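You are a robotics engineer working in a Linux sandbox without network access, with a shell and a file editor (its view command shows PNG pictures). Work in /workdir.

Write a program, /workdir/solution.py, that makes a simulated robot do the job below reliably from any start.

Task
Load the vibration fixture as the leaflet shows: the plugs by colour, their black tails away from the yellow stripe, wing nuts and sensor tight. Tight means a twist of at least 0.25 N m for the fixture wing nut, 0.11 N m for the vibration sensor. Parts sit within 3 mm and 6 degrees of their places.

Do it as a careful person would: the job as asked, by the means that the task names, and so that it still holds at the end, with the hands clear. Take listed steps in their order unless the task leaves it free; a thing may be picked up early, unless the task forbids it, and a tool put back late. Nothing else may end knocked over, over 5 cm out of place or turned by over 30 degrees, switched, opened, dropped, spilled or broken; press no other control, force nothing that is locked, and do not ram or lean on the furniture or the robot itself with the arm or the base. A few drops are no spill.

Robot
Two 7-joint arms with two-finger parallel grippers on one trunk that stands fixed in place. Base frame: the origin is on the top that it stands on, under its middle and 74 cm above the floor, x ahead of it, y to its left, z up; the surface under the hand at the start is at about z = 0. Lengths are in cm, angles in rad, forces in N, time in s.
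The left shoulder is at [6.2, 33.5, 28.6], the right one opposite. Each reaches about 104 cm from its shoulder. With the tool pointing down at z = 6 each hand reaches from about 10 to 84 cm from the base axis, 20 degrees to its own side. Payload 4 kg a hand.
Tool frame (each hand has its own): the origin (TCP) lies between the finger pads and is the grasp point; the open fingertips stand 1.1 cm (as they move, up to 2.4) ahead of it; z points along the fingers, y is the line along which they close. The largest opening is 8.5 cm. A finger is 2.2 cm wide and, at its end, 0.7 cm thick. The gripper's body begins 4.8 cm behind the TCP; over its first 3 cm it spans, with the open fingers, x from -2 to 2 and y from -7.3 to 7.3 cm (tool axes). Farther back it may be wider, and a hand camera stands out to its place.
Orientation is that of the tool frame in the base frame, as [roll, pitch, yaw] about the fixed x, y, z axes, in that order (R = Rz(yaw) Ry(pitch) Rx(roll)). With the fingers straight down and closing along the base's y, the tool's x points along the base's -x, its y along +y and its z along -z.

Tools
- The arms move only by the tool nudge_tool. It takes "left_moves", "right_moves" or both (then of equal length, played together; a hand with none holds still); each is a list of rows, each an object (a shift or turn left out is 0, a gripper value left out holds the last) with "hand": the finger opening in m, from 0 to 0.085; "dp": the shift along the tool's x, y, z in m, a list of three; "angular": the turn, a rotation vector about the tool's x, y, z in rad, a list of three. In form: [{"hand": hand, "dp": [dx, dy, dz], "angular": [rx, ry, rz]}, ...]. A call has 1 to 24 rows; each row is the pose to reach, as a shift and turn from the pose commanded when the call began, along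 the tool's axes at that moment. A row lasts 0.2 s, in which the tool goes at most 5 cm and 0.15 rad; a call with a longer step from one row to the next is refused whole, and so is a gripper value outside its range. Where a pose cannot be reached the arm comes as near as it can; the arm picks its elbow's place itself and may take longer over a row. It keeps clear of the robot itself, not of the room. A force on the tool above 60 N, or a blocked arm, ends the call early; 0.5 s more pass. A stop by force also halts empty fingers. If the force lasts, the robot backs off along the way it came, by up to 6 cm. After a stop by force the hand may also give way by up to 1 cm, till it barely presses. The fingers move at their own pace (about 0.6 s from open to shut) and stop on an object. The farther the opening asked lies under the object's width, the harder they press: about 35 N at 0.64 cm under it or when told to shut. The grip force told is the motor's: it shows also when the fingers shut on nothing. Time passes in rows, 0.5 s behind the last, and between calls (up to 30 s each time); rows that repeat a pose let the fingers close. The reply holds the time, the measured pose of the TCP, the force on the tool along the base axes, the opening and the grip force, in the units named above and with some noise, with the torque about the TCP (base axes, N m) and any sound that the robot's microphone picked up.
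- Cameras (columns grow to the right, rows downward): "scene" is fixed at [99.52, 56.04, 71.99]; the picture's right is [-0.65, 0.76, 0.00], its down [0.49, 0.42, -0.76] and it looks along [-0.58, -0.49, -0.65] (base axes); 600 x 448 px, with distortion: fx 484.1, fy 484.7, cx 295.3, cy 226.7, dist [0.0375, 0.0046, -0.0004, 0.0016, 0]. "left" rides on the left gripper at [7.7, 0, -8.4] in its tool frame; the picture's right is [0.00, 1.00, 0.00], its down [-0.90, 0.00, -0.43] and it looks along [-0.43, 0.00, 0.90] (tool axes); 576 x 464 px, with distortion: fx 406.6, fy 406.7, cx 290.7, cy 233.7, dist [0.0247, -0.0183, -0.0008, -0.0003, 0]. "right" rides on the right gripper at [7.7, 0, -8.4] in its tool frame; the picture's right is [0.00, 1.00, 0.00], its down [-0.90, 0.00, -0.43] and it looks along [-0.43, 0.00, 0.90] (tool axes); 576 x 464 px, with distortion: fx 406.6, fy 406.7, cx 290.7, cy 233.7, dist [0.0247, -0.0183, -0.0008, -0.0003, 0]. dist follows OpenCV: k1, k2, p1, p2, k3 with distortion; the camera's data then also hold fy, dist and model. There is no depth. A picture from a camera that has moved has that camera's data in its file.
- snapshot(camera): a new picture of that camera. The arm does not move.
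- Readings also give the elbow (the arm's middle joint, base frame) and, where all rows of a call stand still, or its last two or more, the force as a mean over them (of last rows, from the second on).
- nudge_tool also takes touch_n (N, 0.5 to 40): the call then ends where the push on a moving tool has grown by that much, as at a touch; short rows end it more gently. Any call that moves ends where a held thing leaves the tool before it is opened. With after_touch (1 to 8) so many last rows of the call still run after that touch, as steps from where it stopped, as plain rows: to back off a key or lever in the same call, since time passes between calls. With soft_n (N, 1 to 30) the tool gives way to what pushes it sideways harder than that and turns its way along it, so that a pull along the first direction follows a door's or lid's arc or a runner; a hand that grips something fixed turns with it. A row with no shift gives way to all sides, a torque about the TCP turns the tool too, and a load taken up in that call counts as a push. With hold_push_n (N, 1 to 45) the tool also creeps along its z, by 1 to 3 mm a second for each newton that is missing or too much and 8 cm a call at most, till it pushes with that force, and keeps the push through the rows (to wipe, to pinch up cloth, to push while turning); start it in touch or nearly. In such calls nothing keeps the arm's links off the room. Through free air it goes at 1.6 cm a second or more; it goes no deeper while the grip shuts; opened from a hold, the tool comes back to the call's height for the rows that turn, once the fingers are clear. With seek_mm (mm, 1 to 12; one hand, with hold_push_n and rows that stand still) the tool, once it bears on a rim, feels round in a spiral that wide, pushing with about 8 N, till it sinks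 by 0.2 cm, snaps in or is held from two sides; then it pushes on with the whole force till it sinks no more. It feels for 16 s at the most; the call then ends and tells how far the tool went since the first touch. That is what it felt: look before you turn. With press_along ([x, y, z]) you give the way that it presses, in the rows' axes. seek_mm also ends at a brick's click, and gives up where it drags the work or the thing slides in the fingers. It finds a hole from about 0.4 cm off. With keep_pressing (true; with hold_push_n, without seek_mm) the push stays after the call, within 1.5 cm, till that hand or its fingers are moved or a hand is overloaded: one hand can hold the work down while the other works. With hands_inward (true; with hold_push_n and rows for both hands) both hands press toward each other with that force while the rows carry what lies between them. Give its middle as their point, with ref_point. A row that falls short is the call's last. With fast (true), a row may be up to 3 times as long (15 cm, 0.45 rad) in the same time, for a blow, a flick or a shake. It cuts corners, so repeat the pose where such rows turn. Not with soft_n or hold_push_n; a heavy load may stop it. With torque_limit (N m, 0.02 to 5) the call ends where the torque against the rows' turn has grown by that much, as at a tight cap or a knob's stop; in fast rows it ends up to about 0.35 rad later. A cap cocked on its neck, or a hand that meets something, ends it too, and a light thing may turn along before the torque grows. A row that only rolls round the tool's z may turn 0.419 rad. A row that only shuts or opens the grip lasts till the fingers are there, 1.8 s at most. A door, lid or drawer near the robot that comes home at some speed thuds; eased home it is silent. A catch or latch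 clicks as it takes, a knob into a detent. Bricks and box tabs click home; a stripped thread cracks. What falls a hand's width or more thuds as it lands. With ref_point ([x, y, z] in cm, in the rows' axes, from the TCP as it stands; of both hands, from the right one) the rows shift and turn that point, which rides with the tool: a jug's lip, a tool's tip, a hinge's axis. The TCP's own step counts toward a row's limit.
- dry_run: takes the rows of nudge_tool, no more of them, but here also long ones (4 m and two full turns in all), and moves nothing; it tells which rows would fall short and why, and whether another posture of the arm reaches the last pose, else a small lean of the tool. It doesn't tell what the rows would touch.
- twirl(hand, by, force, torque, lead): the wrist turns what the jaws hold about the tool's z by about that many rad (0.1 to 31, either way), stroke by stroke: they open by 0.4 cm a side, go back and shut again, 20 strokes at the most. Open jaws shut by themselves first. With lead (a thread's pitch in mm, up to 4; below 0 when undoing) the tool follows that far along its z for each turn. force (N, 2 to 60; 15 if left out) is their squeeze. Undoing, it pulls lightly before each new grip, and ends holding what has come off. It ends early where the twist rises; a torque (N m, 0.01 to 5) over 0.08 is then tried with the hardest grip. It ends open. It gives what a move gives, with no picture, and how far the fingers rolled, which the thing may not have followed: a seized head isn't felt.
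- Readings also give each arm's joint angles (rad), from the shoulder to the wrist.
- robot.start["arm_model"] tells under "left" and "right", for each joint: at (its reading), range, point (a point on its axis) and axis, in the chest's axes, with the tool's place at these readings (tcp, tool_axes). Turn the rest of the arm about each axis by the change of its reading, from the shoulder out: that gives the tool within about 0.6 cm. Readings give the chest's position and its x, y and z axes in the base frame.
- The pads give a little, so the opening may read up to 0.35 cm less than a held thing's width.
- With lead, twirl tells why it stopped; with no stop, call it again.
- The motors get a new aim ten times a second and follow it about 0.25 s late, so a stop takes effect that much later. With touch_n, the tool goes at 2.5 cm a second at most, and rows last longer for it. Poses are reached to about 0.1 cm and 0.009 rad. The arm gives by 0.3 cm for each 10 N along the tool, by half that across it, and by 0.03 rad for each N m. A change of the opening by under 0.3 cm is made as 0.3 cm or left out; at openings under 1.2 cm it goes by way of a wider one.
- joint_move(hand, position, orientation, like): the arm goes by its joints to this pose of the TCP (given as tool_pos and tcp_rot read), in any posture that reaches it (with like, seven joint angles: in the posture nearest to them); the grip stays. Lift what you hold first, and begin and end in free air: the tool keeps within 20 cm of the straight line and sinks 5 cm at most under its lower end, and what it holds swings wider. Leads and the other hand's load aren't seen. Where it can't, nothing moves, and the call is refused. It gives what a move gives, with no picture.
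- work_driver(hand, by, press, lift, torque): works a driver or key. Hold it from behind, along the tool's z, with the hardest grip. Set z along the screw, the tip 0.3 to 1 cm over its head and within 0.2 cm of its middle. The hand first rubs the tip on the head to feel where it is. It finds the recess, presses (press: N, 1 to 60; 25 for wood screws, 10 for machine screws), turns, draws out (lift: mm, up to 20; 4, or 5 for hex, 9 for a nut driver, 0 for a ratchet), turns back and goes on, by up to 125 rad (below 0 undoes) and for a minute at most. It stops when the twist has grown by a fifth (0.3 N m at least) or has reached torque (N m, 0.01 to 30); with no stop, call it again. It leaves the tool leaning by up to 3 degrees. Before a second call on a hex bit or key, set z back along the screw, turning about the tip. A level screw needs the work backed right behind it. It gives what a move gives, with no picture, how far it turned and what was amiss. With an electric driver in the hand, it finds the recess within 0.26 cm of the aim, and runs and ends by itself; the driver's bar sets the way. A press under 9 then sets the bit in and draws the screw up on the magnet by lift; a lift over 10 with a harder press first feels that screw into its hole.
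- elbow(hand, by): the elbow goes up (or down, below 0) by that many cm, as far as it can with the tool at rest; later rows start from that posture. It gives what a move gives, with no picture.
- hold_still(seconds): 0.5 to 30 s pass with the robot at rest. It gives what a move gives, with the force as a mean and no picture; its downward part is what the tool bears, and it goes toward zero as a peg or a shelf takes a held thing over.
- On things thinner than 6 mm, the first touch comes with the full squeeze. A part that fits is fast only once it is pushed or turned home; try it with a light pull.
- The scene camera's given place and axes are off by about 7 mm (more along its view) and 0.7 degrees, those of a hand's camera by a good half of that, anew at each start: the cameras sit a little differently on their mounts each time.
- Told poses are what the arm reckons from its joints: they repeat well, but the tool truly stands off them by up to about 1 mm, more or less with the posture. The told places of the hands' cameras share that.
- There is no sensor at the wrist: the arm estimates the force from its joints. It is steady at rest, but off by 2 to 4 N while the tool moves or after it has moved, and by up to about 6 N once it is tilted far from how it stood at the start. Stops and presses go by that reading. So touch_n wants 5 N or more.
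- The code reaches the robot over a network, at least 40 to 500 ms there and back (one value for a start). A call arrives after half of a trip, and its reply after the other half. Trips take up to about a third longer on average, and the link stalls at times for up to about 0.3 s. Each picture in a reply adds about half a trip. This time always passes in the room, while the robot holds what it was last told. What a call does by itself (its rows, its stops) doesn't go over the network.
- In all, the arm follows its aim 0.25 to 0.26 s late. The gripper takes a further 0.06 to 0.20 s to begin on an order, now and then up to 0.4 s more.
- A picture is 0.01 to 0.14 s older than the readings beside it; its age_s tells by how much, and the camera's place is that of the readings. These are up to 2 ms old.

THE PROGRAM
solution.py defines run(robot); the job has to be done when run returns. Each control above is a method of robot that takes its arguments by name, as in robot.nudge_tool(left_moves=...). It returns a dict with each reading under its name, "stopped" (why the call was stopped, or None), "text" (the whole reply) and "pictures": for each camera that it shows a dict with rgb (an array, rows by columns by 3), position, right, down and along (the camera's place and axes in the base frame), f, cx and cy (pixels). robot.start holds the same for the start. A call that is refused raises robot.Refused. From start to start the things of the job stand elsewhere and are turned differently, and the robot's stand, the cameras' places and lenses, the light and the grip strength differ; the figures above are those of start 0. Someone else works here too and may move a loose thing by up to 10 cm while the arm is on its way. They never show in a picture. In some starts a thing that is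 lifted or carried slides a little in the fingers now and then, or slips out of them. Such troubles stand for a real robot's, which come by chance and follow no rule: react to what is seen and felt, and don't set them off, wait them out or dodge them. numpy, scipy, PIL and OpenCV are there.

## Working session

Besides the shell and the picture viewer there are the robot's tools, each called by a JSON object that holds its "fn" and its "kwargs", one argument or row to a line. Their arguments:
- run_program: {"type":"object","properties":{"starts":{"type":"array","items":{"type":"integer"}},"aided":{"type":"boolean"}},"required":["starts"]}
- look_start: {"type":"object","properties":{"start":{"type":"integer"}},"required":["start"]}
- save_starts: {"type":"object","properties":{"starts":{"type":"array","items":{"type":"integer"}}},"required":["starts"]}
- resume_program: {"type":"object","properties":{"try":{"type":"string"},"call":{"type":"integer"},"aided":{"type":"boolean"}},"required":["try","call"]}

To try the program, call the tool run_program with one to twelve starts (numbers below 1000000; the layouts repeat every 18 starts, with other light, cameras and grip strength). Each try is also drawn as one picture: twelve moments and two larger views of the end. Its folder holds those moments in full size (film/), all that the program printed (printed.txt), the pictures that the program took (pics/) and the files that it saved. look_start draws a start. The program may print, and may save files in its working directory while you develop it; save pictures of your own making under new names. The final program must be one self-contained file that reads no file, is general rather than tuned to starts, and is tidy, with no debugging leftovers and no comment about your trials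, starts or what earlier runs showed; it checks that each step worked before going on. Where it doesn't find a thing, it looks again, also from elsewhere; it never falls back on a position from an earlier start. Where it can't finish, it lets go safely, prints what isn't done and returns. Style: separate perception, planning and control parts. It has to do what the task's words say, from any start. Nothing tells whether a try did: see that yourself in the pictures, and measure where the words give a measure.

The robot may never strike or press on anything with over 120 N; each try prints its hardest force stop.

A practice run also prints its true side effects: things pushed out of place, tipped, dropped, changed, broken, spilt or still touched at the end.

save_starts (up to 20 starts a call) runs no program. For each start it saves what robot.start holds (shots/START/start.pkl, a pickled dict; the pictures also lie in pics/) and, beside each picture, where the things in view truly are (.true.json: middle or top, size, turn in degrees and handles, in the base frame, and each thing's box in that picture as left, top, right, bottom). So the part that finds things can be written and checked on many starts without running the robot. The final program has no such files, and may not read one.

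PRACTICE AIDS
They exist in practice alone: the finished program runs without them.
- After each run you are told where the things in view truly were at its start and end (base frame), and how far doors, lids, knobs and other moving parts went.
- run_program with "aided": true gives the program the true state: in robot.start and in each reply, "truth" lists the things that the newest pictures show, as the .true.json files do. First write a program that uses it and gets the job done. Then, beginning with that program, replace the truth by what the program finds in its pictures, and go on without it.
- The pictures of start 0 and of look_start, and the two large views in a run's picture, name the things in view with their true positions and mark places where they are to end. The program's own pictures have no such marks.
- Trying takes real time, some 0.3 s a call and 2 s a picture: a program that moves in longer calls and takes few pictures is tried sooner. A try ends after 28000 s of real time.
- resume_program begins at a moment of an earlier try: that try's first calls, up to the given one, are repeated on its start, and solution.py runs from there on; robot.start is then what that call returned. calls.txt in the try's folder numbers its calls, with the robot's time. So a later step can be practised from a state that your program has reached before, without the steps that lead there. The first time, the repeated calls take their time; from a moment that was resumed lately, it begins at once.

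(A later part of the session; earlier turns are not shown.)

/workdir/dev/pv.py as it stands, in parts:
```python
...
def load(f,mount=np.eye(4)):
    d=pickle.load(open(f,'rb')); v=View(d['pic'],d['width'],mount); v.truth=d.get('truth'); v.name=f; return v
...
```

{"fn": "run_program", "kwargs": {
  "starts": [1000,1001,1002,1003,1004,1005,1006,1007,1008,1009,1010,1011]
}}

```text
start 1000: the program ran to its end; ended at 1054 s after 522 calls; force stops 0; side effects: none; picture: runs/031_start1000/film.png
truly, at the start (base frame, cm): fixture base middle [50.0, 13.6, 5.7], turned -104.0 degrees; plug saddle middle [75.0, 20.8, 1.8], turned -10.0 degrees; blue field plug middle [37.7, 7.5, 1.4], turned 6.0 degrees; orange field plug middle [24.5, 11.9, 1.4], turned -139.0 degrees; grey field plug middle [13.6, 6.2, 1.4], turned 63.0 degrees; plug saddle middle [74.7, -10.6, 1.8], turned 164.0 degrees; grey field plug middle [26.9, -7.7, 1.4], turned 175.0 degrees; blue field plug middle [11.9, -3.6, 1.4], turned -158.0 degrees; orange field plug middle [35.8, -4.4, 1.4], turned 130.0 degrees; clamp bar middle [74.2, 2.0, 1.0], turned 18.0 degrees; fixture wing nut middle [57.4, -6.8, 0.9], turned 132.0 degrees; fixture wing nut middle [49.8, -7.3, 0.9], turned 47.0 degrees; vibration sensor middle [43.8, -5.2, 0.9], turned -76.0 degrees; leaflet middle [46.8, -27.1, 13.3], turned 180.0 degrees; patch chart middle [42.0, -50.1, 13.3], turned 0.0 degrees
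truly, at the end (base frame, cm): fixture base middle [50.0, 13.6, 5.7], turned -104.0 degrees; plug saddle middle [50.0, 13.7, 3.2], turned 76.0 degrees; blue field plug middle [51.3, 13.4, 7.2], turned -104.0 degrees; orange field plug middle [51.2, 13.4, 3.6], turned -104.0 degrees; grey field plug middle [52.4, 17.8, 7.2], turned -104.0 degrees; plug saddle middle [50.0, 13.7, 6.8], turned -104.0 degrees; grey field plug middle [50.1, 8.9, 3.6], turned -104.0 degrees; blue field plug middle [52.3, 17.9, 3.6], turned -104.0 degrees; orange field plug middle [50.1, 8.9, 7.2], turned -104.0 degrees; clamp bar middle [50.0, 13.7, 9.6], turned 76.0 degrees; fixture wing nut middle [52.1, 22.2, 10.9], turned -163.0 degrees; fixture wing nut middle [47.8, 5.1, 10.9], turned 12.0 degrees; vibration sensor middle [50.0, 13.7, 11.4], turned 136.0 degrees; patch chart middle [42.0, -50.1, 13.3], turned 0.0 degrees

start 1001: the program ran to its end; ended at 2411 s after 1816 calls; force stops 0; side effects: none; picture: runs/031_start1001/film.png
truly, at the start (base frame, cm): fixture base middle [22.2, -15.1, 5.7], turned -141.0 degrees; plug saddle middle [14.0, 9.8, 1.8], turned 120.0 degrees; blue field plug middle [25.6, -30.1, 1.4], turned 82.0 degrees; orange field plug middle [31.9, -38.3, 1.4], turned 18.0 degrees; grey field plug middle [27.0, -54.1, 1.4], turned 32.0 degrees; plug saddle middle [27.3, 9.4, 1.8], turned -90.0 degrees; grey field plug middle [45.7, -42.0, 1.4], turned -110.0 degrees; blue field plug middle [36.8, -50.1, 1.4], turned -113.0 degrees; orange field plug middle [45.4, -33.8, 1.4], turned 107.0 degrees; clamp bar middle [49.5, 13.8, 1.0], turned -158.0 degrees; fixture wing nut middle [48.9, 0.0, 0.9], turned 6.0 degrees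; fixture wing nut middle [45.0, -15.5, 1.0], turned -122.0 degrees; vibration sensor middle [45.0, -25.8, 0.9], turned 31.0 degrees; leaflet middle [62.0, -25.5, 13.3], turned -89.0 degrees; patch chart middle [85.1, -23.0, 13.3], turned 90.0 degrees
truly, at the end (base frame, cm): fixture base middle [22.2, -15.0, 5.7], turned -140.0 degrees; plug saddle middle [22.2, -15.0, 6.8], turned 40.0 degrees; blue field plug middle [26.5, -12.9, 3.6], turned -139.0 degrees; orange field plug middle [19.5, -19.0, 7.2], turned -140.0 degrees; grey field plug middle [26.5, -13.0, 7.2], turned -140.0 degrees; plug saddle middle [22.1, -14.9, 3.2], turned 40.0 degrees; grey field plug middle [19.4, -18.8, 3.6], turned -140.0 degrees; blue field plug middle [23.0, -16.0, 7.2], turned -140.0 degrees; orange field plug middle [23.0, -15.9, 3.6], turned -140.0 degrees; clamp bar middle [22.2, -15.0, 9.6], turned 40.0 degrees; fixture wing nut middle [44.6, 6.8, 1.0], turned 57.0 degrees; fixture wing nut middle [28.9, -9.4, 10.9], turned 9.0 degrees; vibration sensor middle [45.0, -25.8, 0.9], turned 31.0 degrees; unpolished connector middle [30.9, 37.5, 4.4], turned -90.0 degrees; connector holder middle [28.5, 42.0, 1.3], turned -90.0 degrees; clamp knob middle [41.0, 44.0, 1.0], turned -90.0 degrees
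y there; nothing moved.
Trying again: it found no way there; nothing moved.
Trying again: it found no way there; nothing moved.
Trying again: it found no way there; nothing moved.
Trying again: it found no way there; nothing moved.
Trying again: it found no way there; nothing moved.
Trying again: it found no way there; nothing moved.
Trying again: it found no way there; nothing moved.
Trying again: it found no way there; nothing moved.
Trying again: it found no way there; nothing moved.
Trying again: it found no way there; nothing moved.
Trying again: it found no way there; nothing moved.
Trying again: it found no way there; nothing moved.
Trying again: it found no way there; nothing moved.
Trying again: it found no way there; nothing moved.
Trying again: it found no way there; nothing moved.
Trying again: it found no way there; nothing moved.
Trying again: it found no way there; nothing moved.
Trying again: it found no way there; nothing moved.
Trying again: it found no way there; nothing moved.
Trying again: it found no way there; nothing moved.
Trying again: it found no way there; nothing moved.
Trying again: it found no way there; nothing moved.
Trying again: it found no way there; nothing moved.
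Trying again: it found no way there; nothing moved.
Trying again: it found no way there; nothing moved.
Trying again: it found no way there; nothing moved.
Trying again: it found no way there; nothing moved.
Trying again: it found no way there; nothing moved.
Trying again: it found no way there; nothing moved.
Trying again: it found no way there; nothing moved.
Trying again: it found no way there; nothing moved.
Trying again: it found no way there; nothing moved.
Trying again: it found no way there; nothing moved.
Trying again: it found no way there; nothing moved.
Trying again: it found no way there; nothing moved.
Trying again: it found no way there; nothing moved.
Trying again: it found no way there; nothing moved.
Trying again: it found no way there; nothing moved.
Trying again: it found no way there; nothing moved.
Trying again: it found no way there; nothing moved.
Trying again: it found no way there; nothing moved.
Trying again: it found no way there; nothing moved.
Trying again: it found no way there; nothing moved.
Trying again: it found no way there; nothing moved.
Trying again: it found no way there; nothing moved.
Trying again: it found no way there; nothing moved.
Stopped: too many attempts were needed. Not done: right wing nut, vibration sensor.

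start 1002: the program ran to its end; ended at 1312 s after 615 calls; force stops 0; side effects: none; picture: runs/031_start1002/film.png
truly, at the start (base frame, cm): fixture base middle [47.8, 12.4, 5.7], turned -115.0 degrees; plug saddle middle [74.7, 15.2, 1.8], turned -87.0 degrees; blue field plug middle [30.3, 7.1, 1.4], turned -68.0 degrees; orange field plug middle [24.5, 22.2, 1.4], turned -63.0 degrees; grey field plug middle [16.5, 18.4, 1.4], turned -1.0 degrees; plug saddle middle [65.2, 5.0, 1.8], turned -99.0 degrees; grey field plug middle [22.2, -5.7, 1.4], turned 173.0 degrees; blue field plug middle [13.7, 3.8, 1.4], turned -36.0 degrees; orange field plug middle [31.9, -3.2, 1.4], turned 170.0 degrees; clamp bar middle [77.0, -11.2, 1.0], turned 3.0 degrees; fixture wing nut middle [58.6, -11.3, 0.9], turned 58.0 degrees; fixture wing nut middle [42.1, -11.3, 0.9], turned 167.0 degrees; vibration sensor middle [49.4, -5.3, 0.9], turned 102.0 degrees; leaflet middle [41.6, -27.4, 13.3], turned 180.0 degrees; patch chart middle [42.0, -50.1, 13.3], turned 0.0 degrees
truly, at the end (base frame, cm): fixture base middle [47.8, 12.4, 5.7], turned -115.0 degrees; plug saddle middle [47.7, 12.5, 6.8], turned 65.0 degrees; blue field plug middle [50.8, 16.2, 3.6], turned -115.0 degrees; orange field plug middle [48.9, 12.1, 3.6], turned -115.0 degrees; grey field plug middle [50.8, 16.2, 7.2], turned -115.0 degrees; plug saddle middle [47.7, 12.5, 3.2], turned 65.0 degrees; grey field plug middle [46.9, 7.8, 3.6], turned -115.0 degrees; blue field plug middle [48.8, 12.0, 7.2], turned -115.0 degrees; orange field plug middle [46.9, 7.8, 7.2], turned -115.0 degrees; clamp bar middle [47.8, 12.5, 9.6], turned 65.0 degrees; fixture wing nut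 middle [51.5, 20.4, 10.9], turned 38.0 degrees; fixture wing nut middle [44.1, 4.4, 10.9], turned 10.0 degrees; vibration sensor middle [47.8, 12.5, 11.4], turned -144.0 degrees; patch chart middle [42.0, -50.1, 13.3], turned 0.0 degrees
Looking for it: the saddle slipped out of the fingers.
Looking for it: the wing nut slipped out of the fingers.
Looking for it: the wing nut slipped out of the fingers.

start 1003: the program ran to its end; ended at 1079 s after 587 calls; force stops 0; side effects: none; picture: runs/031_start1003/film.png
truly, at the start (base frame, cm): fixture base middle [49.7, 18.5, 5.7], turned 14.0 degrees; plug saddle middle [78.8, 19.5, 1.8], turned 88.0 degrees; blue field plug middle [31.1, 19.1, 1.4], turned -5.0 degrees; orange field plug middle [24.6, 7.3, 1.4], turned 177.0 degrees; grey field plug middle [10.8, 7.1, 1.4], turned -102.0 degrees; plug saddle middle [85.1, 2.9, 1.8], turned -173.0 degrees; grey field plug middle [36.0, -2.0, 1.4], turned 6.0 degrees; blue field plug middle [10.7, -3.1, 1.4], turned -97.0 degrees; orange field plug middle [29.2, -5.9, 1.4], turned -157.0 degrees; clamp bar middle [68.8, -9.2, 1.0], turned -19.0 degrees; fixture wing nut middle [43.0, 4.6, 0.9], turned -170.0 degrees; fixture wing nut middle [43.4, -2.3, 0.9], turned 94.0 degrees; vibration sensor middle [48.7, -10.5, 0.9], turned 171.0 degrees; leaflet middle [52.3, -27.4, 13.3], turned -179.0 degrees; patch chart middle [42.0, -50.1, 13.3], turned 0.0 degrees
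truly, at the end (base frame, cm): fixture base middle [49.7, 18.6, 5.7], turned 14.0 degrees; plug saddle middle [49.8, 18.5, 6.8], turned -166.0 degrees; blue field plug middle [45.0, 18.6, 3.6], turned 15.0 degrees; orange field plug middle [53.9, 20.8, 7.2], turned -166.0 degrees; grey field plug middle [45.0, 18.5, 7.2], turned 15.0 degrees; plug saddle middle [49.8, 18.5, 3.2], turned 14.0 degrees; grey field plug middle [53.9, 20.8, 3.6], turned 15.0 degrees; blue field plug middle [49.5, 19.7, 7.2], turned 14.0 degrees; orange field plug middle [49.5, 19.7, 3.6], turned 14.0 degrees; clamp bar middle [49.7, 18.6, 9.6], turned 14.0 degrees; fixture wing nut middle [58.2, 20.8, 10.9], turned 27.0 degrees; fixture wing nut middle [41.1, 16.4, 10.9], turned 24.0 degrees; vibration sensor middle [49.7, 18.6, 11.4], turned 134.0 degrees; patch chart middle [42.0, -50.1, 13.3], turned 0.0 degrees
Looking for it: the saddle slipped out of the fingers.
Looking for it: the orange plug slipped out of the fingers.

start 1004: the program ran to its end; ended at 1071 s after 559 calls; force stops 0; side effects: none; picture: runs/031_start1004/film.png
truly, at the start (base frame, cm): fixture base middle [19.6, -3.4, 5.7], turned 174.0 degrees; plug saddle middle [23.8, 15.5, 1.8], turned 94.0 degrees; blue field plug middle [12.0, -22.4, 1.4], turned 57.0 degrees; orange field plug middle [26.4, -30.3, 1.4], turned -71.0 degrees; grey field plug middle [19.8, -41.0, 1.4], turned -171.0 degrees; plug saddle middle [33.1, 21.9, 1.8], turned -89.0 degrees; grey field plug middle [42.2, -27.1, 1.4], turned -110.0 degrees; blue field plug middle [32.0, -39.9, 1.4], turned -108.0 degrees; orange field plug middle [28.5, -16.4, 1.4], turned 33.0 degrees; clamp bar middle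 [48.3, 22.3, 1.0], turned 39.0 degrees; fixture wing nut middle [39.1, -3.4, 0.9], turned 88.0 degrees; fixture wing nut middle [44.5, -3.3, 1.0], turned -115.0 degrees; vibration sensor middle [40.3, -14.2, 0.9], turned -107.0 degrees; leaflet middle [59.6, -14.7, 13.3], turned -90.0 degrees; patch chart middle [85.1, -13.0, 13.3], turned 90.0 degrees
truly, at the end (base frame, cm): fixture base middle [19.6, -3.4, 5.7], turned 174.0 degrees; plug saddle middle [19.7, -3.3, 6.8], turned 174.0 degrees; blue field plug middle [24.2, -5.1, 3.6], turned 175.0 degrees; orange field plug middle [19.5, -4.7, 3.6], turned 174.0 degrees; grey field plug middle [24.2, -5.1, 7.2], turned 174.0 degrees; plug saddle middle [19.7, -3.4, 3.2], turned -6.0 degrees; grey field plug middle [15.0, -4.1, 3.6], turned 175.0 degrees; blue field plug middle [19.5, -4.6, 7.2], turned 174.0 degrees; orange field plug middle [14.9, -4.2, 7.2], turned 174.0 degrees; clamp bar middle [19.7, -3.3, 9.6], turned 174.0 degrees; fixture wing nut middle [10.9, -2.4, 10.9], turned 21.0 degrees; fixture wing nut middle [28.4, -4.3, 10.9], turned 179.0 degrees; vibration sensor middle [19.7, -3.3, 11.4], turned 83.0 degrees

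start 1005: the program ran to its end; ended at 1179 s after 587 calls; force stops 0; side effects: none; picture: runs/031_start1005/film.png
truly, at the start (base frame, cm): fixture base middle [20.9, 3.6, 5.7], turned -27.0 degrees; plug saddle middle [19.5, 23.0, 1.8], turned 0.0 degrees; blue field plug middle [17.3, -19.4, 1.4], turned 150.0 degrees; orange field plug middle [27.6, -19.0, 1.4], turned -89.0 degrees; plug saddle middle [26.5, 35.6, 1.8], turned 171.0 degrees; grey field plug middle [38.0, -24.5, 1.4], turned -106.0 degrees; blue field plug middle [49.1, -26.8, 1.4], turned -61.0 degrees; orange field plug middle [41.2, -11.6, 1.4], turned -95.0 degrees; clamp bar middle [42.2, 29.1, 1.0], turned -102.0 degrees; fixture wing nut middle [46.3, 6.9, 0.9], turned 82.0 degrees; fixture wing nut middle [36.3, 14.7, 0.9], turned 71.0 degrees; vibration sensor middle [40.0, -5.8, 0.9], turned -24.0 degrees; leaflet middle [61.9, 3.0, 13.3], turned -90.0 degrees
truly, at the end (base frame, cm): fixture base middle [20.9, 3.6, 5.7], turned -27.0 degrees; plug saddle middle [20.9, 3.5, 3.2], turned 153.0 degrees; blue field plug middle [21.4, 4.6, 7.2], turned -28.0 degrees; orange field plug middle [25.5, 2.6, 7.2], turned -27.0 degrees; grey field plug middle [17.3, 6.8, 7.2], turned -28.0 degrees; plug saddle middle [20.8, 3.6, 6.8], turned -27.0 degrees; grey field plug middle [25.6, 2.4, 3.6], turned -27.0 degrees; blue field plug middle [17.5, 6.6, 3.6], turned -28.0 degrees; orange field plug middle [21.4, 4.5, 3.6], turned -27.0 degrees; clamp bar middle [20.8, 3.6, 9.6], turned 153.0 degrees; fixture wing nut middle [28.7, -0.5, 10.9], turned -83.0 degrees; fixture wing nut middle [13.1, 7.6, 10.9], turned -75.0 degrees; vibration sensor middle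 [20.8, 3.6, 11.4], turned -148.0 degrees; unpolished connector middle [30.9, 57.5, 4.4], turned -90.0 degrees; unpolished connector middle [26.1, 57.5, 4.4], turned -90.0 degrees; unpolished connector middle [30.9, 60.5, 4.4], turned -90.0 degrees
Looking for it: the sensor slipped out of the fingers.

start 1006: the program ran to its end; ended at 1099 s after 586 calls; force stops 0; side effects: none; picture: runs/031_start1006/film.png
truly, at the start (base frame, cm): fixture base middle [38.3, 15.7, 5.7], turned -101.0 degrees; plug saddle middle [56.1, 18.9, 1.8], turned -67.0 degrees; blue field plug middle [34.6, 0.0, 1.4], turned -90.0 degrees; orange field plug middle [21.2, 8.6, 1.4], turned 171.0 degrees; grey field plug middle [20.7, 17.9, 1.4], turned -113.0 degrees; plug saddle middle [60.8, 0.4, 1.8], turned 157.0 degrees; grey field plug middle [13.5, 6.7, 1.4], turned -161.0 degrees; blue field plug middle [14.0, -6.1, 1.4], turned -138.0 degrees; orange field plug middle [27.6, -9.2, 1.4], turned -142.0 degrees; clamp bar middle [65.3, -10.7, 1.0], turned -172.0 degrees; fixture wing nut middle [51.0, -10.4, 0.9], turned -55.0 degrees; fixture wing nut middle [45.3, -8.3, 0.9], turned -1.0 degrees; vibration sensor middle [42.4, -2.1, 0.9], turned 94.0 degrees; leaflet middle [42.0, -26.4, 13.3], turned 180.0 degrees
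truly, at the end (base frame, cm): fixture base middle [38.3, 15.7, 5.7], turned -100.0 degrees; plug saddle middle [38.3, 15.6, 6.8], turned 79.0 degrees; blue field plug middle [39.5, 15.4, 7.2], turned -101.0 degrees; orange field plug middle [39.5, 15.6, 3.6], turned -101.0 degrees; grey field plug middle [38.6, 11.0, 3.6], turned -101.0 degrees; plug saddle middle [38.3, 15.8, 3.2], turned -101.0 degrees; grey field plug middle [40.4, 19.9, 7.2], turned -101.0 degrees; blue field plug middle [40.4, 20.0, 3.6], turned -101.0 degrees; orange field plug middle [38.7, 10.9, 7.2], turned -101.0 degrees; clamp bar middle [38.3, 15.8, 9.6], turned -100.0 degrees; fixture wing nut middle [36.7, 7.0, 10.9], turned 32.0 degrees; fixture wing nut middle [39.9, 24.3, 10.9], turned 18.0 degrees; vibration sensor middle [38.3, 15.8, 11.4], turned -152.0 degrees; patch chart middle [37.0, -50.1, 13.3], turned 0.0 degrees
Trying again: the vibration sensor did not go onto its seat.

start 1007: the program ran to its end; ended at 926 s after 519 calls; force stops 0; side effects: none; picture: runs/031_start1007/film.png
truly, at the start (base frame, cm): fixture base middle [50.4, 9.9, 5.7], turned -117.0 degrees; plug saddle middle [68.2, 24.2, 1.8], turned -118.0 degrees; blue field plug middle [34.6, 13.8, 1.4], turned -78.0 degrees; orange field plug middle [24.2, 15.5, 1.4], turned 150.0 degrees; grey field plug middle [14.2, 17.2, 1.4], turned 111.0 degrees; plug saddle middle [74.4, 3.6, 1.8], turned 160.0 degrees; grey field plug middle [23.4, -6.1, 1.4], turned 169.0 degrees; blue field plug middle [13.9, -2.2, 1.4], turned 84.0 degrees; orange field plug middle [30.3, -3.9, 1.4], turned 174.0 degrees; clamp bar middle [71.9, -6.1, 1.0], turned 177.0 degrees; fixture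 wing nut middle [58.4, -10.1, 0.9], turned -58.0 degrees; fixture wing nut middle [35.4, -12.4, 0.9], turned -69.0 degrees; vibration sensor middle [41.4, -10.7, 0.9], turned 25.0 degrees; leaflet middle [48.1, -26.5, 13.3], turned -180.0 degrees
truly, at the end (base frame, cm): fixture base middle [50.4, 9.9, 5.7], turned -117.0 degrees; plug saddle middle [50.3, 9.9, 3.2], turned 63.0 degrees; blue field plug middle [53.4, 13.4, 3.6], turned -117.0 degrees; orange field plug middle [51.4, 9.3, 3.6], turned -117.0 degrees; grey field plug middle [49.3, 5.2, 3.6], turned -116.0 degrees; plug saddle middle [50.3, 9.9, 6.8], turned -117.0 degrees; grey field plug middle [53.4, 13.5, 7.2], turned -117.0 degrees; blue field plug middle [51.4, 9.3, 7.2], turned -117.0 degrees; orange field plug middle [49.3, 5.2, 7.2], turned -117.0 degrees; clamp bar middle [50.3, 10.0, 9.6], turned -117.0 degrees; fixture wing nut middle [54.3, 17.8, 10.9], turned 37.0 degrees; fixture wing nut middle [46.4, 2.1, 10.9], turned 12.0 degrees; vibration sensor middle [50.3, 10.0, 11.4], turned 63.0 degrees; patch chart middle [42.0, -50.1, 13.3], turned 0.0 degrees

start 1008: the program ran to its end; ended at 964 s after 556 calls; force stops 0; side effects: none; picture: runs/031_start1008/film.png
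truly, at the start (base frame, cm): fixture base middle [44.9, 12.6, 5.7], turned 3.0 degrees; plug saddle middle [68.0, 8.4, 1.8], turned -174.0 degrees; blue field plug middle [24.4, 7.6, 1.4], turned -169.0 degrees; orange field plug middle [17.7, 7.7, 1.4], turned 173.0 degrees; grey field plug middle [5.1, 10.7, 1.4], turned -65.0 degrees; plug saddle middle [65.0, 28.5, 1.8], turned 10.0 degrees; grey field plug middle [20.1, -6.2, 1.4], turned 179.0 degrees; blue field plug middle [9.8, -2.2, 1.4], turned 7.0 degrees; orange field plug middle [27.6, -6.8, 1.4], turned -169.0 degrees; clamp bar middle [66.5, -9.2, 1.0], turned -9.0 degrees; fixture wing nut middle [41.5, 2.2, 0.9], turned 146.0 degrees; fixture wing nut middle [48.3, -6.2, 0.9], turned -21.0 degrees; vibration sensor middle [33.2, -4.1, 0.9], turned -84.0 degrees; leaflet middle [50.8, -26.5, 13.3], turned 180.0 degrees
truly, at the end (base frame, cm): fixture base middle [44.9, 12.6, 5.7], turned 2.0 degrees; plug saddle middle [44.9, 12.6, 6.8], turned -177.0 degrees; blue field plug middle [40.2, 13.6, 3.6], turned 2.0 degrees; orange field plug middle [49.4, 14.1, 7.2], turned 2.0 degrees; grey field plug middle [40.3, 13.6, 7.2], turned 3.0 degrees; plug saddle middle [44.9, 12.6, 3.2], turned 2.0 degrees; grey field plug middle [49.5, 14.0, 3.6], turned 3.0 degrees; blue field plug middle [44.9, 13.8, 7.2], turned 3.0 degrees; orange field plug middle [44.9, 13.9, 3.6], turned 2.0 degrees; clamp bar middle [44.9, 12.6, 9.6], turned -177.0 degrees; fixture wing nut middle [53.7, 13.0, 10.9], turned -178.0 degrees; fixture wing nut middle [36.1, 12.3, 10.9], turned 10.0 degrees; vibration sensor middle [44.9, 12.6, 11.4], turned 122.0 degrees; patch chart middle [37.0, -50.1, 13.3], turned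 0.0 degrees

start 1009: the program ran to its end; ended at 1243 s after 589 calls; force stops 0; side effects: none; picture: runs/031_start1009/film.png
truly, at the start (base frame, cm): fixture base middle [50.3, 19.0, 5.7], turned -64.0 degrees; plug saddle middle [75.6, 19.4, 1.8], turned 6.0 degrees; blue field plug middle [37.4, 5.3, 1.4], turned -179.0 degrees; orange field plug middle [33.2, 16.6, 1.4], turned 133.0 degrees; grey field plug middle [18.2, 19.0, 1.4], turned 141.0 degrees; plug saddle middle [79.1, 6.7, 1.8], turned 175.0 degrees; grey field plug middle [28.2, 4.2, 1.4], turned -179.0 degrees; blue field plug middle [14.5, 5.8, 1.4], turned -133.0 degrees; orange field plug middle [38.7, -8.9, 1.4], turned -141.0 degrees; clamp bar middle [81.4, -5.1, 1.0], turned 170.0 degrees; fixture wing nut middle [65.0, 11.6, 0.9], turned -15.0 degrees; fixture wing nut middle [58.8, -8.2, 0.9], turned -126.0 degrees; vibration sensor middle [48.8, 3.0, 0.9], turned 31.0 degrees; leaflet middle [51.3, -25.8, 13.3], turned 176.0 degrees
truly, at the end (base frame, cm): fixture base middle [50.3, 19.0, 5.7], turned -64.0 degrees; plug saddle middle [50.3, 19.0, 3.2], turned -64.0 degrees; blue field plug middle [49.5, 23.6, 3.6], turned -64.0 degrees; orange field plug middle [53.5, 15.4, 7.2], turned -65.0 degrees; grey field plug middle [49.6, 23.7, 7.2], turned -65.0 degrees; plug saddle middle [50.4, 19.0, 6.8], turned 116.0 degrees; grey field plug middle [53.5, 15.3, 3.6], turned -64.0 degrees; blue field plug middle [51.6, 19.6, 7.2], turned -65.0 degrees; orange field plug middle [51.4, 19.4, 3.6], turned -64.0 degrees; clamp bar middle [50.3, 19.0, 9.6], turned -65.0 degrees; fixture wing nut middle [46.5, 27.0, 10.9], turned 64.0 degrees;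 fixture wing nut middle [54.1, 11.1, 10.9], turned 92.0 degrees; vibration sensor middle [50.3, 19.0, 11.4], turned 35.0 degrees; patch chart middle [47.0, -50.1, 13.3], turned 0.0 degrees
Looking for it: the wing nut slipped out of the fingers.

start 1010: the program ran to its end; ended at 1158 s after 637 calls; force stops 0; side effects: none; picture: runs/031_start1010/film.png
truly, at the start (base frame, cm): fixture base middle [52.9, 8.2, 5.7], turned -107.0 degrees; plug saddle middle [76.0, 12.7, 1.8], turned -175.0 degrees; blue field plug middle [32.2, 9.9, 1.4], turned -20.0 degrees; orange field plug middle [20.6, 2.1, 1.4], turned 157.0 degrees; grey field plug middle [23.2, 20.5, 1.4], turned 12.0 degrees; plug saddle middle [77.3, 0.9, 1.8], turned -175.0 degrees; grey field plug middle [27.5, -2.4, 1.4], turned -180.0 degrees; blue field plug middle [10.8, -10.8, 1.4], turned -23.0 degrees; orange field plug middle [40.3, -10.2, 1.4], turned 159.0 degrees; clamp bar middle [74.2, -9.1, 1.0], turned 3.0 degrees; fixture wing nut middle [58.3, -10.4, 0.9], turned 133.0 degrees; fixture wing nut middle [47.2, -12.2, 0.9], turned -25.0 degrees; vibration sensor middle [36.1, -1.2, 0.9], turned 24.0 degrees; leaflet middle [49.9, -27.1, 13.3], turned 180.0 degrees; patch chart middle [42.0, -50.1, 13.3], turned 0.0 degrees
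truly, at the end (base frame, cm): fixture base middle [52.9, 8.2, 5.7], turned -107.0 degrees; plug saddle middle [52.9, 8.2, 3.2], turned 73.0 degrees; blue field plug middle [55.4, 12.3, 3.6], turned -107.0 degrees; orange field plug middle [52.7, 3.5, 7.2], turned -107.0 degrees; grey field plug middle [55.4, 12.3, 7.2], turned -107.0 degrees; plug saddle middle [52.9, 8.2, 6.8], turned 73.0 degrees; grey field plug middle [52.8, 3.5, 3.6], turned -107.0 degrees; blue field plug middle [54.0, 7.9, 7.2], turned -107.0 degrees; orange field plug middle [54.2, 7.9, 3.6], turned -106.0 degrees; clamp bar middle [53.0, 8.3, 9.6], turned 73.0 degrees; fixture wing nut middle [55.5, 16.6, 10.9], turned 9.0 degrees; fixture wing nut middle [50.3, -0.2, 10.9], turned 73.0 degrees; vibration sensor middle [53.0, 8.3, 11.4], turned 102.0 degrees; patch chart middle [42.0, -50.1, 13.3], turned 0.0 degrees

start 1011: the program ran to its end; ended at 1097 s after 611 calls; force stops 0; side effects: none; picture: runs/031_start1011/film.png
truly, at the start (base frame, cm): fixture base middle [51.9, 7.4, 5.7], turned 170.0 degrees; plug saddle middle [70.3, 27.4, 1.8], turned -28.0 degrees; blue field plug middle [36.0, 8.1, 1.4], turned 178.0 degrees; orange field plug middle [37.7, 22.4, 1.4], turned -66.0 degrees; grey field plug middle [26.1, 8.7, 1.4], turned 42.0 degrees; plug saddle middle [76.7, 6.1, 1.8], turned -130.0 degrees; grey field plug middle [31.1, -15.9, 1.4], turned -153.0 degrees; blue field plug middle [16.0, 9.9, 1.4], turned -150.0 degrees; orange field plug middle [36.7, -5.2, 1.4], turned 172.0 degrees; clamp bar middle [80.8, -10.5, 1.0], turned -166.0 degrees; fixture wing nut middle [61.0, -5.3, 0.9], turned -137.0 degrees; fixture wing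 nut middle [59.1, -12.7, 0.9], turned 53.0 degrees; vibration sensor middle [48.1, -8.5, 0.9], turned 10.0 degrees; leaflet middle [60.6, -26.9, 13.3], turned -179.0 degrees; patch chart middle [47.0, -50.1, 13.3], turned 0.0 degrees
truly, at the end (base frame, cm): fixture base middle [51.9, 7.4, 5.7], turned 170.0 degrees; plug saddle middle [51.8, 7.4, 3.2], turned -10.0 degrees; blue field plug middle [51.8, 6.3, 7.2], turned 169.0 degrees; orange field plug middle [47.3, 7.1, 7.2], turned 169.0 degrees; grey field plug middle [47.1, 7.0, 3.6], turned 170.0 degrees; plug saddle middle [52.0, 7.5, 6.8], turned 170.0 degrees; grey field plug middle [56.3, 5.5, 7.2], turned 169.0 degrees; blue field plug middle [56.2, 5.4, 3.6], turned 170.0 degrees; orange field plug middle [51.6, 6.2, 3.6], turned 170.0 degrees; clamp bar middle [51.9, 7.5, 9.6], turned 170.0 degrees; fixture wing nut middle [60.6, 5.9, 10.9], turned -7.0 degrees; fixture wing nut middle [43.2, 9.0, 10.9], turned 11.0 degrees; vibration sensor middle [51.9, 7.5, 11.5], turned 107.0 degrees; patch chart middle [47.0, -50.1, 13.3], turned 0.0 degrees
Looking for it: the saddle slipped out of the fingers.
Looking for it: the saddle slipped out of the fingers.
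Looking for it: the sensor slipped out of the fingers.
```

```bash
cd /workdir; d=runs/031_start1001; head -5 $d/printed.txt; wc -l $d/calls.txt; grep -n joint_move $d/calls.txt | head -8 | cut -c1-260; n=$(grep -n joint_move $d/calls.txt | sed -n 3p | cut -d: -f1); sed -n "$((n-26)),$((n+14))p" $d/calls.txt | cut -c1-230
```

```text
Trying again: it found no way there; nothing moved.
Trying again: it found no way there; nothing moved.
Trying again: it found no way there; nothing moved.
Trying again: it found no way there; nothing moved.
Trying again: it found no way there; nothing moved.
1750 runs/031_start1001/calls.txt
2:2 9.8 s joint_move
4:4 18.9 s joint_movesed: invalid option -- '2'
Usage: sed [OPTION]... {script-only-if-no-other-script} [input-file]...

  -n, --quiet, --silent
                 suppress automatic printing of pattern space
      --debug
                 annotate program execution
  -e script, --expression=script
                 add the script to the commands to be executed
  -f script-file, --file=script-file
                 add the contents of script-file to the commands to be executed
  --follow-symlinks
                 follow symlinks when processing in place
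  -i[SUFFIX], --in-place[=SUFFIX]
                 edit files in place (makes backup if SUFFIX supplied)
  -l N, --line-length=N
                 specify the desired line-wrap length for the 'l' command
  --posix
                 disable all GNU extensions.
  -E, -r, --regexp-extended
                 use extended regular expressions in the script
                 (for portability use POSIX -E).
  -s, --separate
                 consider files as separate rather than as a single,
                 continuous long stream.
      --sandbox
                 operate in sandbox mode (disable e/r/w commands).
  -u, --unbuffered
                 load minimal amounts of data from the input files and flush
                 the output buffers more often
  -z, --null-data
                 separate lines by NUL characters
      --help     display this help and exit
      --version  output version information and exit

If no -e, --expression, -f, or --file option is given, then the first
non-option argument is taken as the sed script to interpret.  All
remaining arguments are names of input files; if no input files are
specified, then the standard input is read.

GNU sed home page: <https://www.gnu.org/software/sed/>.
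General help using GNU software: <https://www.gnu.org/gethelp/>.
```

```bash
cd /workdir && tail -n 42 runs/031_start1011/calls.txt | cut -c1-220
```

```text
570 1027.8 s snapshot
571 1030.1 s nudge_tool
572 1032.1 s nudge_tool
573 1033.3 s nudge_tool
574 1034.4 s nudge_tool
575 1036.4 s nudge_tool
576 1037.2 s nudge_tool
577 1037.3 s snapshot
578 1039.8 s nudge_tool
579 1040.7 s nudge_tool
580 1041.7 s nudge_tool
581 1043.2 s nudge_tool
582 1044.0 s nudge_tool
583 1047.9 s nudge_tool
584 1049.1 s nudge_tool
585 1051.9 s nudge_tool
586 1052.7 s nudge_tool
587 1054.2 s nudge_tool
588 1057.0 s nudge_tool
589 1058.4 s nudge_tool
590 1061.3 s nudge_tool
591 1062.1 s nudge_tool
592 1063.6 s nudge_tool
593 1066.3 s nudge_tool
594 1067.6 s nudge_tool
595 1070.5 s nudge_tool
596 1071.3 s nudge_tool
597 1072.8 s nudge_tool
598 1076.6 s nudge_tool
599 1077.9 s nudge_tool
600 1080.8 s nudge_tool
601 1081.6 s nudge_tool
602 1083.0 s nudge_tool
603 1084.2 s nudge_tool
604 1085.4 s nudge_tool
605 1086.7 s nudge_tool
606 1088.2 s nudge_tool
607 1089.5 s nudge_tool
608 1090.7 s nudge_tool
609 1091.5 s nudge_tool
610 1091.6 s snapshot
611 1096.7 s nudge_tool
```

View /workdir/runs/031_start1001/film.png

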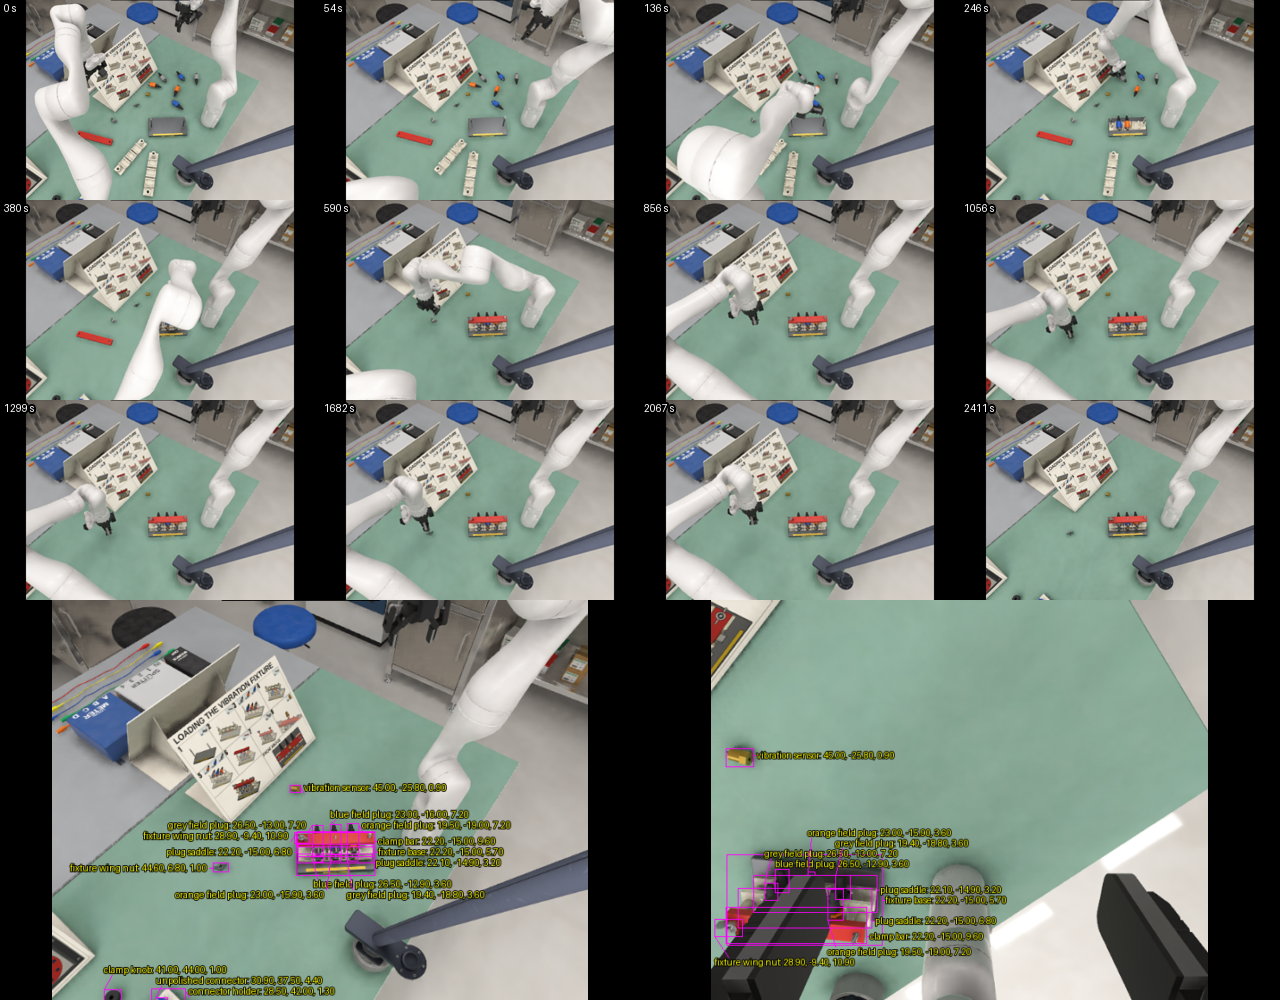

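```bash
cd /workdir && d=runs/031_start1001; awk '$2>560 && $2<800 {printf "%s:%s:%s ", $1,$2,substr($4,1,3)}' $d/calls.txt; echo; ls $d/pics | sed -n '100,104p'; python - <<'P'
import json,glob,numpy as np
fs=sorted(glob.glob('/workdir/runs/031_start1001/pics/*.json'))
print(len(fs)); print(json.load(open(fs[60])))
C=np.eye(4); C[:3,3]=(7.68,0,-8.43); C[:3,:3]=[[0,-0.9026,-0.4305],[1,0,0],[0,-0.4305,0.9026]]
for f in fs[58:84]:
    j=json.load(open(f)); T=np.eye(4); T[:3,3]=j['position']; T[:3,:3]=np.c_[j['right'],j['down'],j['along']]; T=T@np.linalg.inv(C)
    print(f.split('/')[-1],T[:3,3].round(1),'z',T[:3,2].round(2),'xyaw',np.degrees(np.arctan2(T[1,0],T[0,0])).round())
P
```

```text
323:562.7:nud 324:564.1:nud 325:567.5:nud 326:568.3:nud 327:569.7:nud 328:571.6:nud 329:572.8:nud 330:575.1:nud 331:576.2:nud 332:577.6:nud 333:578.7:nud 334:579.5:nud 335:579.5:sna 336:585.7:nud 337:589.8:nud 338:590.6:nud 339:590.7:sna 340:591.7:nud 341:592.5:nud 342:592.6:sna 343:595.3:nud 344:596.8:elb 345:599.2:nud 346:600.0:nud 347:601.1:nud 348:602.1:nud 349:605.7:nud 350:608.0:elb 351:610.5:nud 352:611.6:nud 353:612.6:nud 354:617.3:nud 355:619.1:elb 356:624.0:nud 357:624.9:elb 358:625.7:nud 359:625.7:sna 360:626.9:nud 361:627.7:nud 362:627.8:sna 363:630.4:nud 364:631.4:elb 365:633.4:nud 366:634.9:nud 367:636.1:nud 368:637.8:nud 369:638.6:nud 370:640.0:nud 371:641.3:nud 372:643.6:nud 373:644.8:elb 374:647.3:nud 375:648.6:nud 376:649.6:nud 377:650.8:nud 378:651.9:elb 379:652.7:nud 380:652.8:sna 381:654.4:nud 382:655.2:nud 383:655.2:sna 384:657.1:nud 385:658.1:elb 386:660.1:nud 387:661.6:nud 388:662.7:nud 389:664.6:nud 390:665.4:nud 391:667.3:nud 392:668.5:nud 393:671.3:nud 394:672.5:elb 395:674.9:nud 396:676.2:nud 397:677.4:nud 398:678.9:nud 399:680.0:elb 400:680.8:nud 401:680.9:sna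 402:681.8:nud 403:682.5:nud 404:682.6:sna 405:684.5:nud 406:685.5:elb 407:687.5:nud 408:688.9:nud 409:689.8:nud 410:691.8:nud 411:692.6:nud 412:694.6:nud 413:695.8:nud 414:698.8:nud 415:700.0:elb 416:702.4:nud 417:703.6:nud 418:705.4:nud 419:706.9:nud 420:708.0:elb 421:708.8:nud 422:708.9:sna 423:710.0:nud 424:710.8:nud 425:710.9:sna 426:712.8:nud 427:713.8:elb 428:715.8:nud 429:717.4:nud 430:718.4:nud 431:720.1:nud 432:720.9:nud 433:722.2:nud 434:723.4:nud 435:725.7:nud 436:726.9:elb 437:729.4:nud 438:730.8:nud 439:731.8:nud 440:733.3:nud 441:734.5:elb 442:735.3:nud 443:735.4:sna 444:736.4:nud 445:737.2:nud 446:737.2:sna 447:739.2:nud 448:740.3:elb 449:742.3:nud 450:743.6:nud 451:744.6:nud 452:746.5:nud 453:747.2:nud 454:748.4:nud 455:749.9:nud 456:752.9:nud 457:754.0:elb 458:756.4:nud 459:757.8:nud 460:759.5:nud 461:761.0:nud 462:762.2:elb 463:763.0:nud 464:763.1:sna 465:763.9:nud 466:764.7:nud 467:764.8:sna 468:766.8:nud 469:767.8:elb 470:769.8:nud 471:771.1:nud 472:772.1:nud 473:774.0:nud 474:774.9:nud 475:776.2:nud 476:777.4:nud 477:780.4:nud 478:781.6:elb 479:784.1:nud 480:785.3:nud 481:787.0:nud 482:788.6:nud 483:789.7:elb 484:790.5:nud 485:790.6:sna 486:791.4:nud 487:792.2:nud 488:792.3:sna 489:794.3:nud 490:795.4:elb 491:797.3:nud 492:798.7:nud 493:799.7:nud 
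1234_left.png
1237_left.json
1237_left.png
1256_left.json
1256_left.png
195
{'position': [34.46, -31.45, 18.73], 'right': [-0.284, 0.9122, -0.2955], 'down': [0.8215, 0.3904, 0.4155], 'along': [0.4944, -0.1247, -0.8603], 'f': 406.6, 'cx': 290.7, 'cy': 233.7, 'fy': 406.7, 'dist': [0.0247, -0.0183, -0.0008, -0.0003, 0], 'model': 'radial', 'age_s': 0.031}
1323_left.json [44.6  6.8 10.5] z [ 0.  0. -1.] xyaw 58.0
1326_left.json [48.   4.7 10.5] z [ 0.  0. -1.] xyaw 58.0
132_left.json [ 42.6 -31.5  10.7] z [ 0.09 -0.28 -0.96] xyaw -163.0
1345_left.json [44.7  6.9 10.6] z [-0. -0. -1.] xyaw 58.0
1348_left.json [48.   4.9 10.6] z [ 0. -0. -1.] xyaw 58.0
1368_left.json [44.7  6.9 10.6] z [ 0.  0. -1.] xyaw 58.0
1371_left.json [48.1  4.7 10.6] z [ 0. -0. -1.] xyaw 58.0
1390_left.json [44.7  6.9 10.6] z [-0. -0. -1.] xyaw 58.0
1393_left.json [48.1  4.8 10.6] z [-0. -0. -1.] xyaw 58.0
140_left.json [ 24.  -18.1   8.8] z [ 0.23  0.19 -0.95] xyaw -51.0
1412_left.json [44.6  6.8 10.5] z [-0. -0. -1.] xyaw 58.0
1415_left.json [48.   4.7 10.5] z [-0. -0. -1.] xyaw 58.0
1435_left.json [44.6  6.8 10.5] z [-0.   -0.01 -1.  ] xyaw 58.0
1438_left.json [47.9  4.7 10.5] z [-0.   -0.01 -1.  ] xyaw 58.0
1457_left.json [44.6  6.9 10.6] z [ 0. -0. -1.] xyaw 58.0
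1460_left.json [48.   4.7 10.7] z [ 0. -0. -1.] xyaw 58.0
146_left.json [ 23.9 -18.   12.2] z [ 0.24  0.18 -0.95] xyaw -51.0
1479_left.json [44.6  6.8 10.6] z [-0.  0. -1.] xyaw 57.0
1482_left.json [48.   4.7 10.6] z [ 0.  0. -1.] xyaw 57.0
1501_left.json [44.5  6.8 10.6] z [ 0. -0. -1.] xyaw 58.0
1504_left.json [48.   4.6 10.6] z [ 0. -0. -1.] xyaw 58.0
1524_left.json [44.6  6.8 10.6] z [ 0.  0. -1.] xyaw 58.0
1527_left.json [48.   4.7 10.6] z [ 0.  0. -1.] xyaw 58.0
153_right.json [ 48.9 -40.   10.7] z [-0.1  -0.28 -0.95] xyaw 160.0
1546_left.json [44.5  6.8 10.6] z [ 0. -0. -1.] xyaw 58.0
1549_left.json [47.9  4.7 10.6] z [ 0. -0. -1.] xyaw 58.0
```

```bash
cd /workdir && cp solution.py final_v1.py && cat > solution.py <<'P'
def run(robot):
    print(robot.start['text'][:1500]); print(list(robot.start.keys()))
P
```

```text
(no output)
```

{"fn": "resume_program", "kwargs": {
  "try": "031_start1001",
  "call": 368
}}

```text
start 1001: the program ran to its end; ended at 638 s after 0 calls; force stops 0; side effects: vf nut1 is still touched; picture: runs/032_start1001/film.png
truly, at the start (base frame, cm): fixture base middle [22.2, -15.1, 5.7], turned -141.0 degrees; plug saddle middle [14.0, 9.8, 1.8], turned 120.0 degrees; blue field plug middle [25.6, -30.1, 1.4], turned 82.0 degrees; orange field plug middle [31.9, -38.3, 1.4], turned 18.0 degrees; grey field plug middle [27.0, -54.1, 1.4], turned 32.0 degrees; plug saddle middle [27.3, 9.4, 1.8], turned -90.0 degrees; grey field plug middle [45.7, -42.0, 1.4], turned -110.0 degrees; blue field plug middle [36.8, -50.1, 1.4], turned -113.0 degrees; orange field plug middle [45.4, -33.8, 1.4], turned 107.0 degrees; clamp bar middle [49.5, 13.8, 1.0], turned -158.0 degrees; fixture wing nut middle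 [48.9, 0.0, 0.9], turned 6.0 degrees; fixture wing nut middle [45.0, -15.5, 1.0], turned -122.0 degrees; vibration sensor middle [45.0, -25.8, 0.9], turned 31.0 degrees; leaflet middle [62.0, -25.5, 13.3], turned -89.0 degrees; patch chart middle [85.1, -23.0, 13.3], turned 90.0 degrees
truly, at the end (base frame, cm): fixture base middle [22.2, -15.0, 5.7], turned -140.0 degrees; plug saddle middle [22.2, -15.0, 6.8], turned 40.0 degrees; blue field plug middle [26.5, -12.9, 3.6], turned -139.0 degrees; orange field plug middle [19.5, -19.0, 7.2], turned -140.0 degrees; grey field plug middle [26.5, -13.0, 7.2], turned -140.0 degrees; plug saddle middle [22.1, -14.9, 3.2], turned 40.0 degrees; grey field plug middle [19.4, -18.8, 3.6], turned -140.0 degrees; blue field plug middle [23.0, -16.0, 7.2], turned -140.0 degrees; orange field plug middle [23.0, -15.9, 3.6], turned -140.0 degrees; clamp bar middle [22.2, -15.0, 9.6], turned 40.0 degrees; fixture wing nut middle [40.7, 3.5, 14.4], turned 57.0 degrees; fixture wing nut middle [28.9, -9.4, 10.9], turned 9.0 degrees; vibration sensor middle [45.0, -25.8, 0.9], turned 31.0 degrees; leaflet middle [62.0, -25.5, 13.3], turned -89.0 degrees; clamp knob middle [41.0, 44.0, 1.0], turned -90.0 degrees
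time_s: 637.8
left_tool_pos: [40.67, 3.37, 16.01]
left_tcp_rot: [-3.14, 0.0, 0.998]
left_wrist_force: [-0.3, -1.1, -1.6]
left_moment: [0.3, 0.01, 0.08]
left_width: 1.69
left_gripper_force: 39.3
left_joint angles: [3.065, -1.047, 1.621, 1.726, 1.056, 1.45, -2.602]
left_elbow: [42.11, 34.61, 50.19]
left hand out of reach, approached as far as the arm can: row 5 (row 5: joint 1 at its end (1 is at the shoulder); short by 2.0 cm and 0.017 rad)
right_tool_pos: [30.03, -55.04, 42.06]
right_tcp_rot: [3.138, 0.002, -0.73]
right_wrist_force: [2.1, -1.1, 0.0]
right_moment: [0.17, 0.32, 0.06]
right_width: 8.53
right_gripper_force: 0.0
right_joint angles: [0.948, -0.143, 1.531, 1.492, 0.147, 1.656, -0.136]
right_elbow: [3.8, -38.09, 70.31]
left joints allow a turn about the tool's z of: [5.585, -0.524]
chest position: [-0.01, -0.0, 28.57]
chest axes: [[1.0, 0.0, 0.0], [0.0, 1.0, 0.0], [0.0, 0.0, 1.0]]
['stopped', 'text', 'time_s', 'left_tool_pos', 'left_tcp_rot', 'left_wrist_force', 'left_moment', 'left_width', 'left_gripper_force', 'left_joint angles', 'left_elbow', 'left hand out of reach, approached as far as the arm can', 'right_tool_pos', 'right_tcp_rot', 'right_wrist_force', 'right_moment', 'right_width', 'right_gripper_force', 'right_joint angles', 'right_elbow', "left joints allow a turn about the tool's z of", 'chest position', 'chest axes', 'pictures', 'arm_model']
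```

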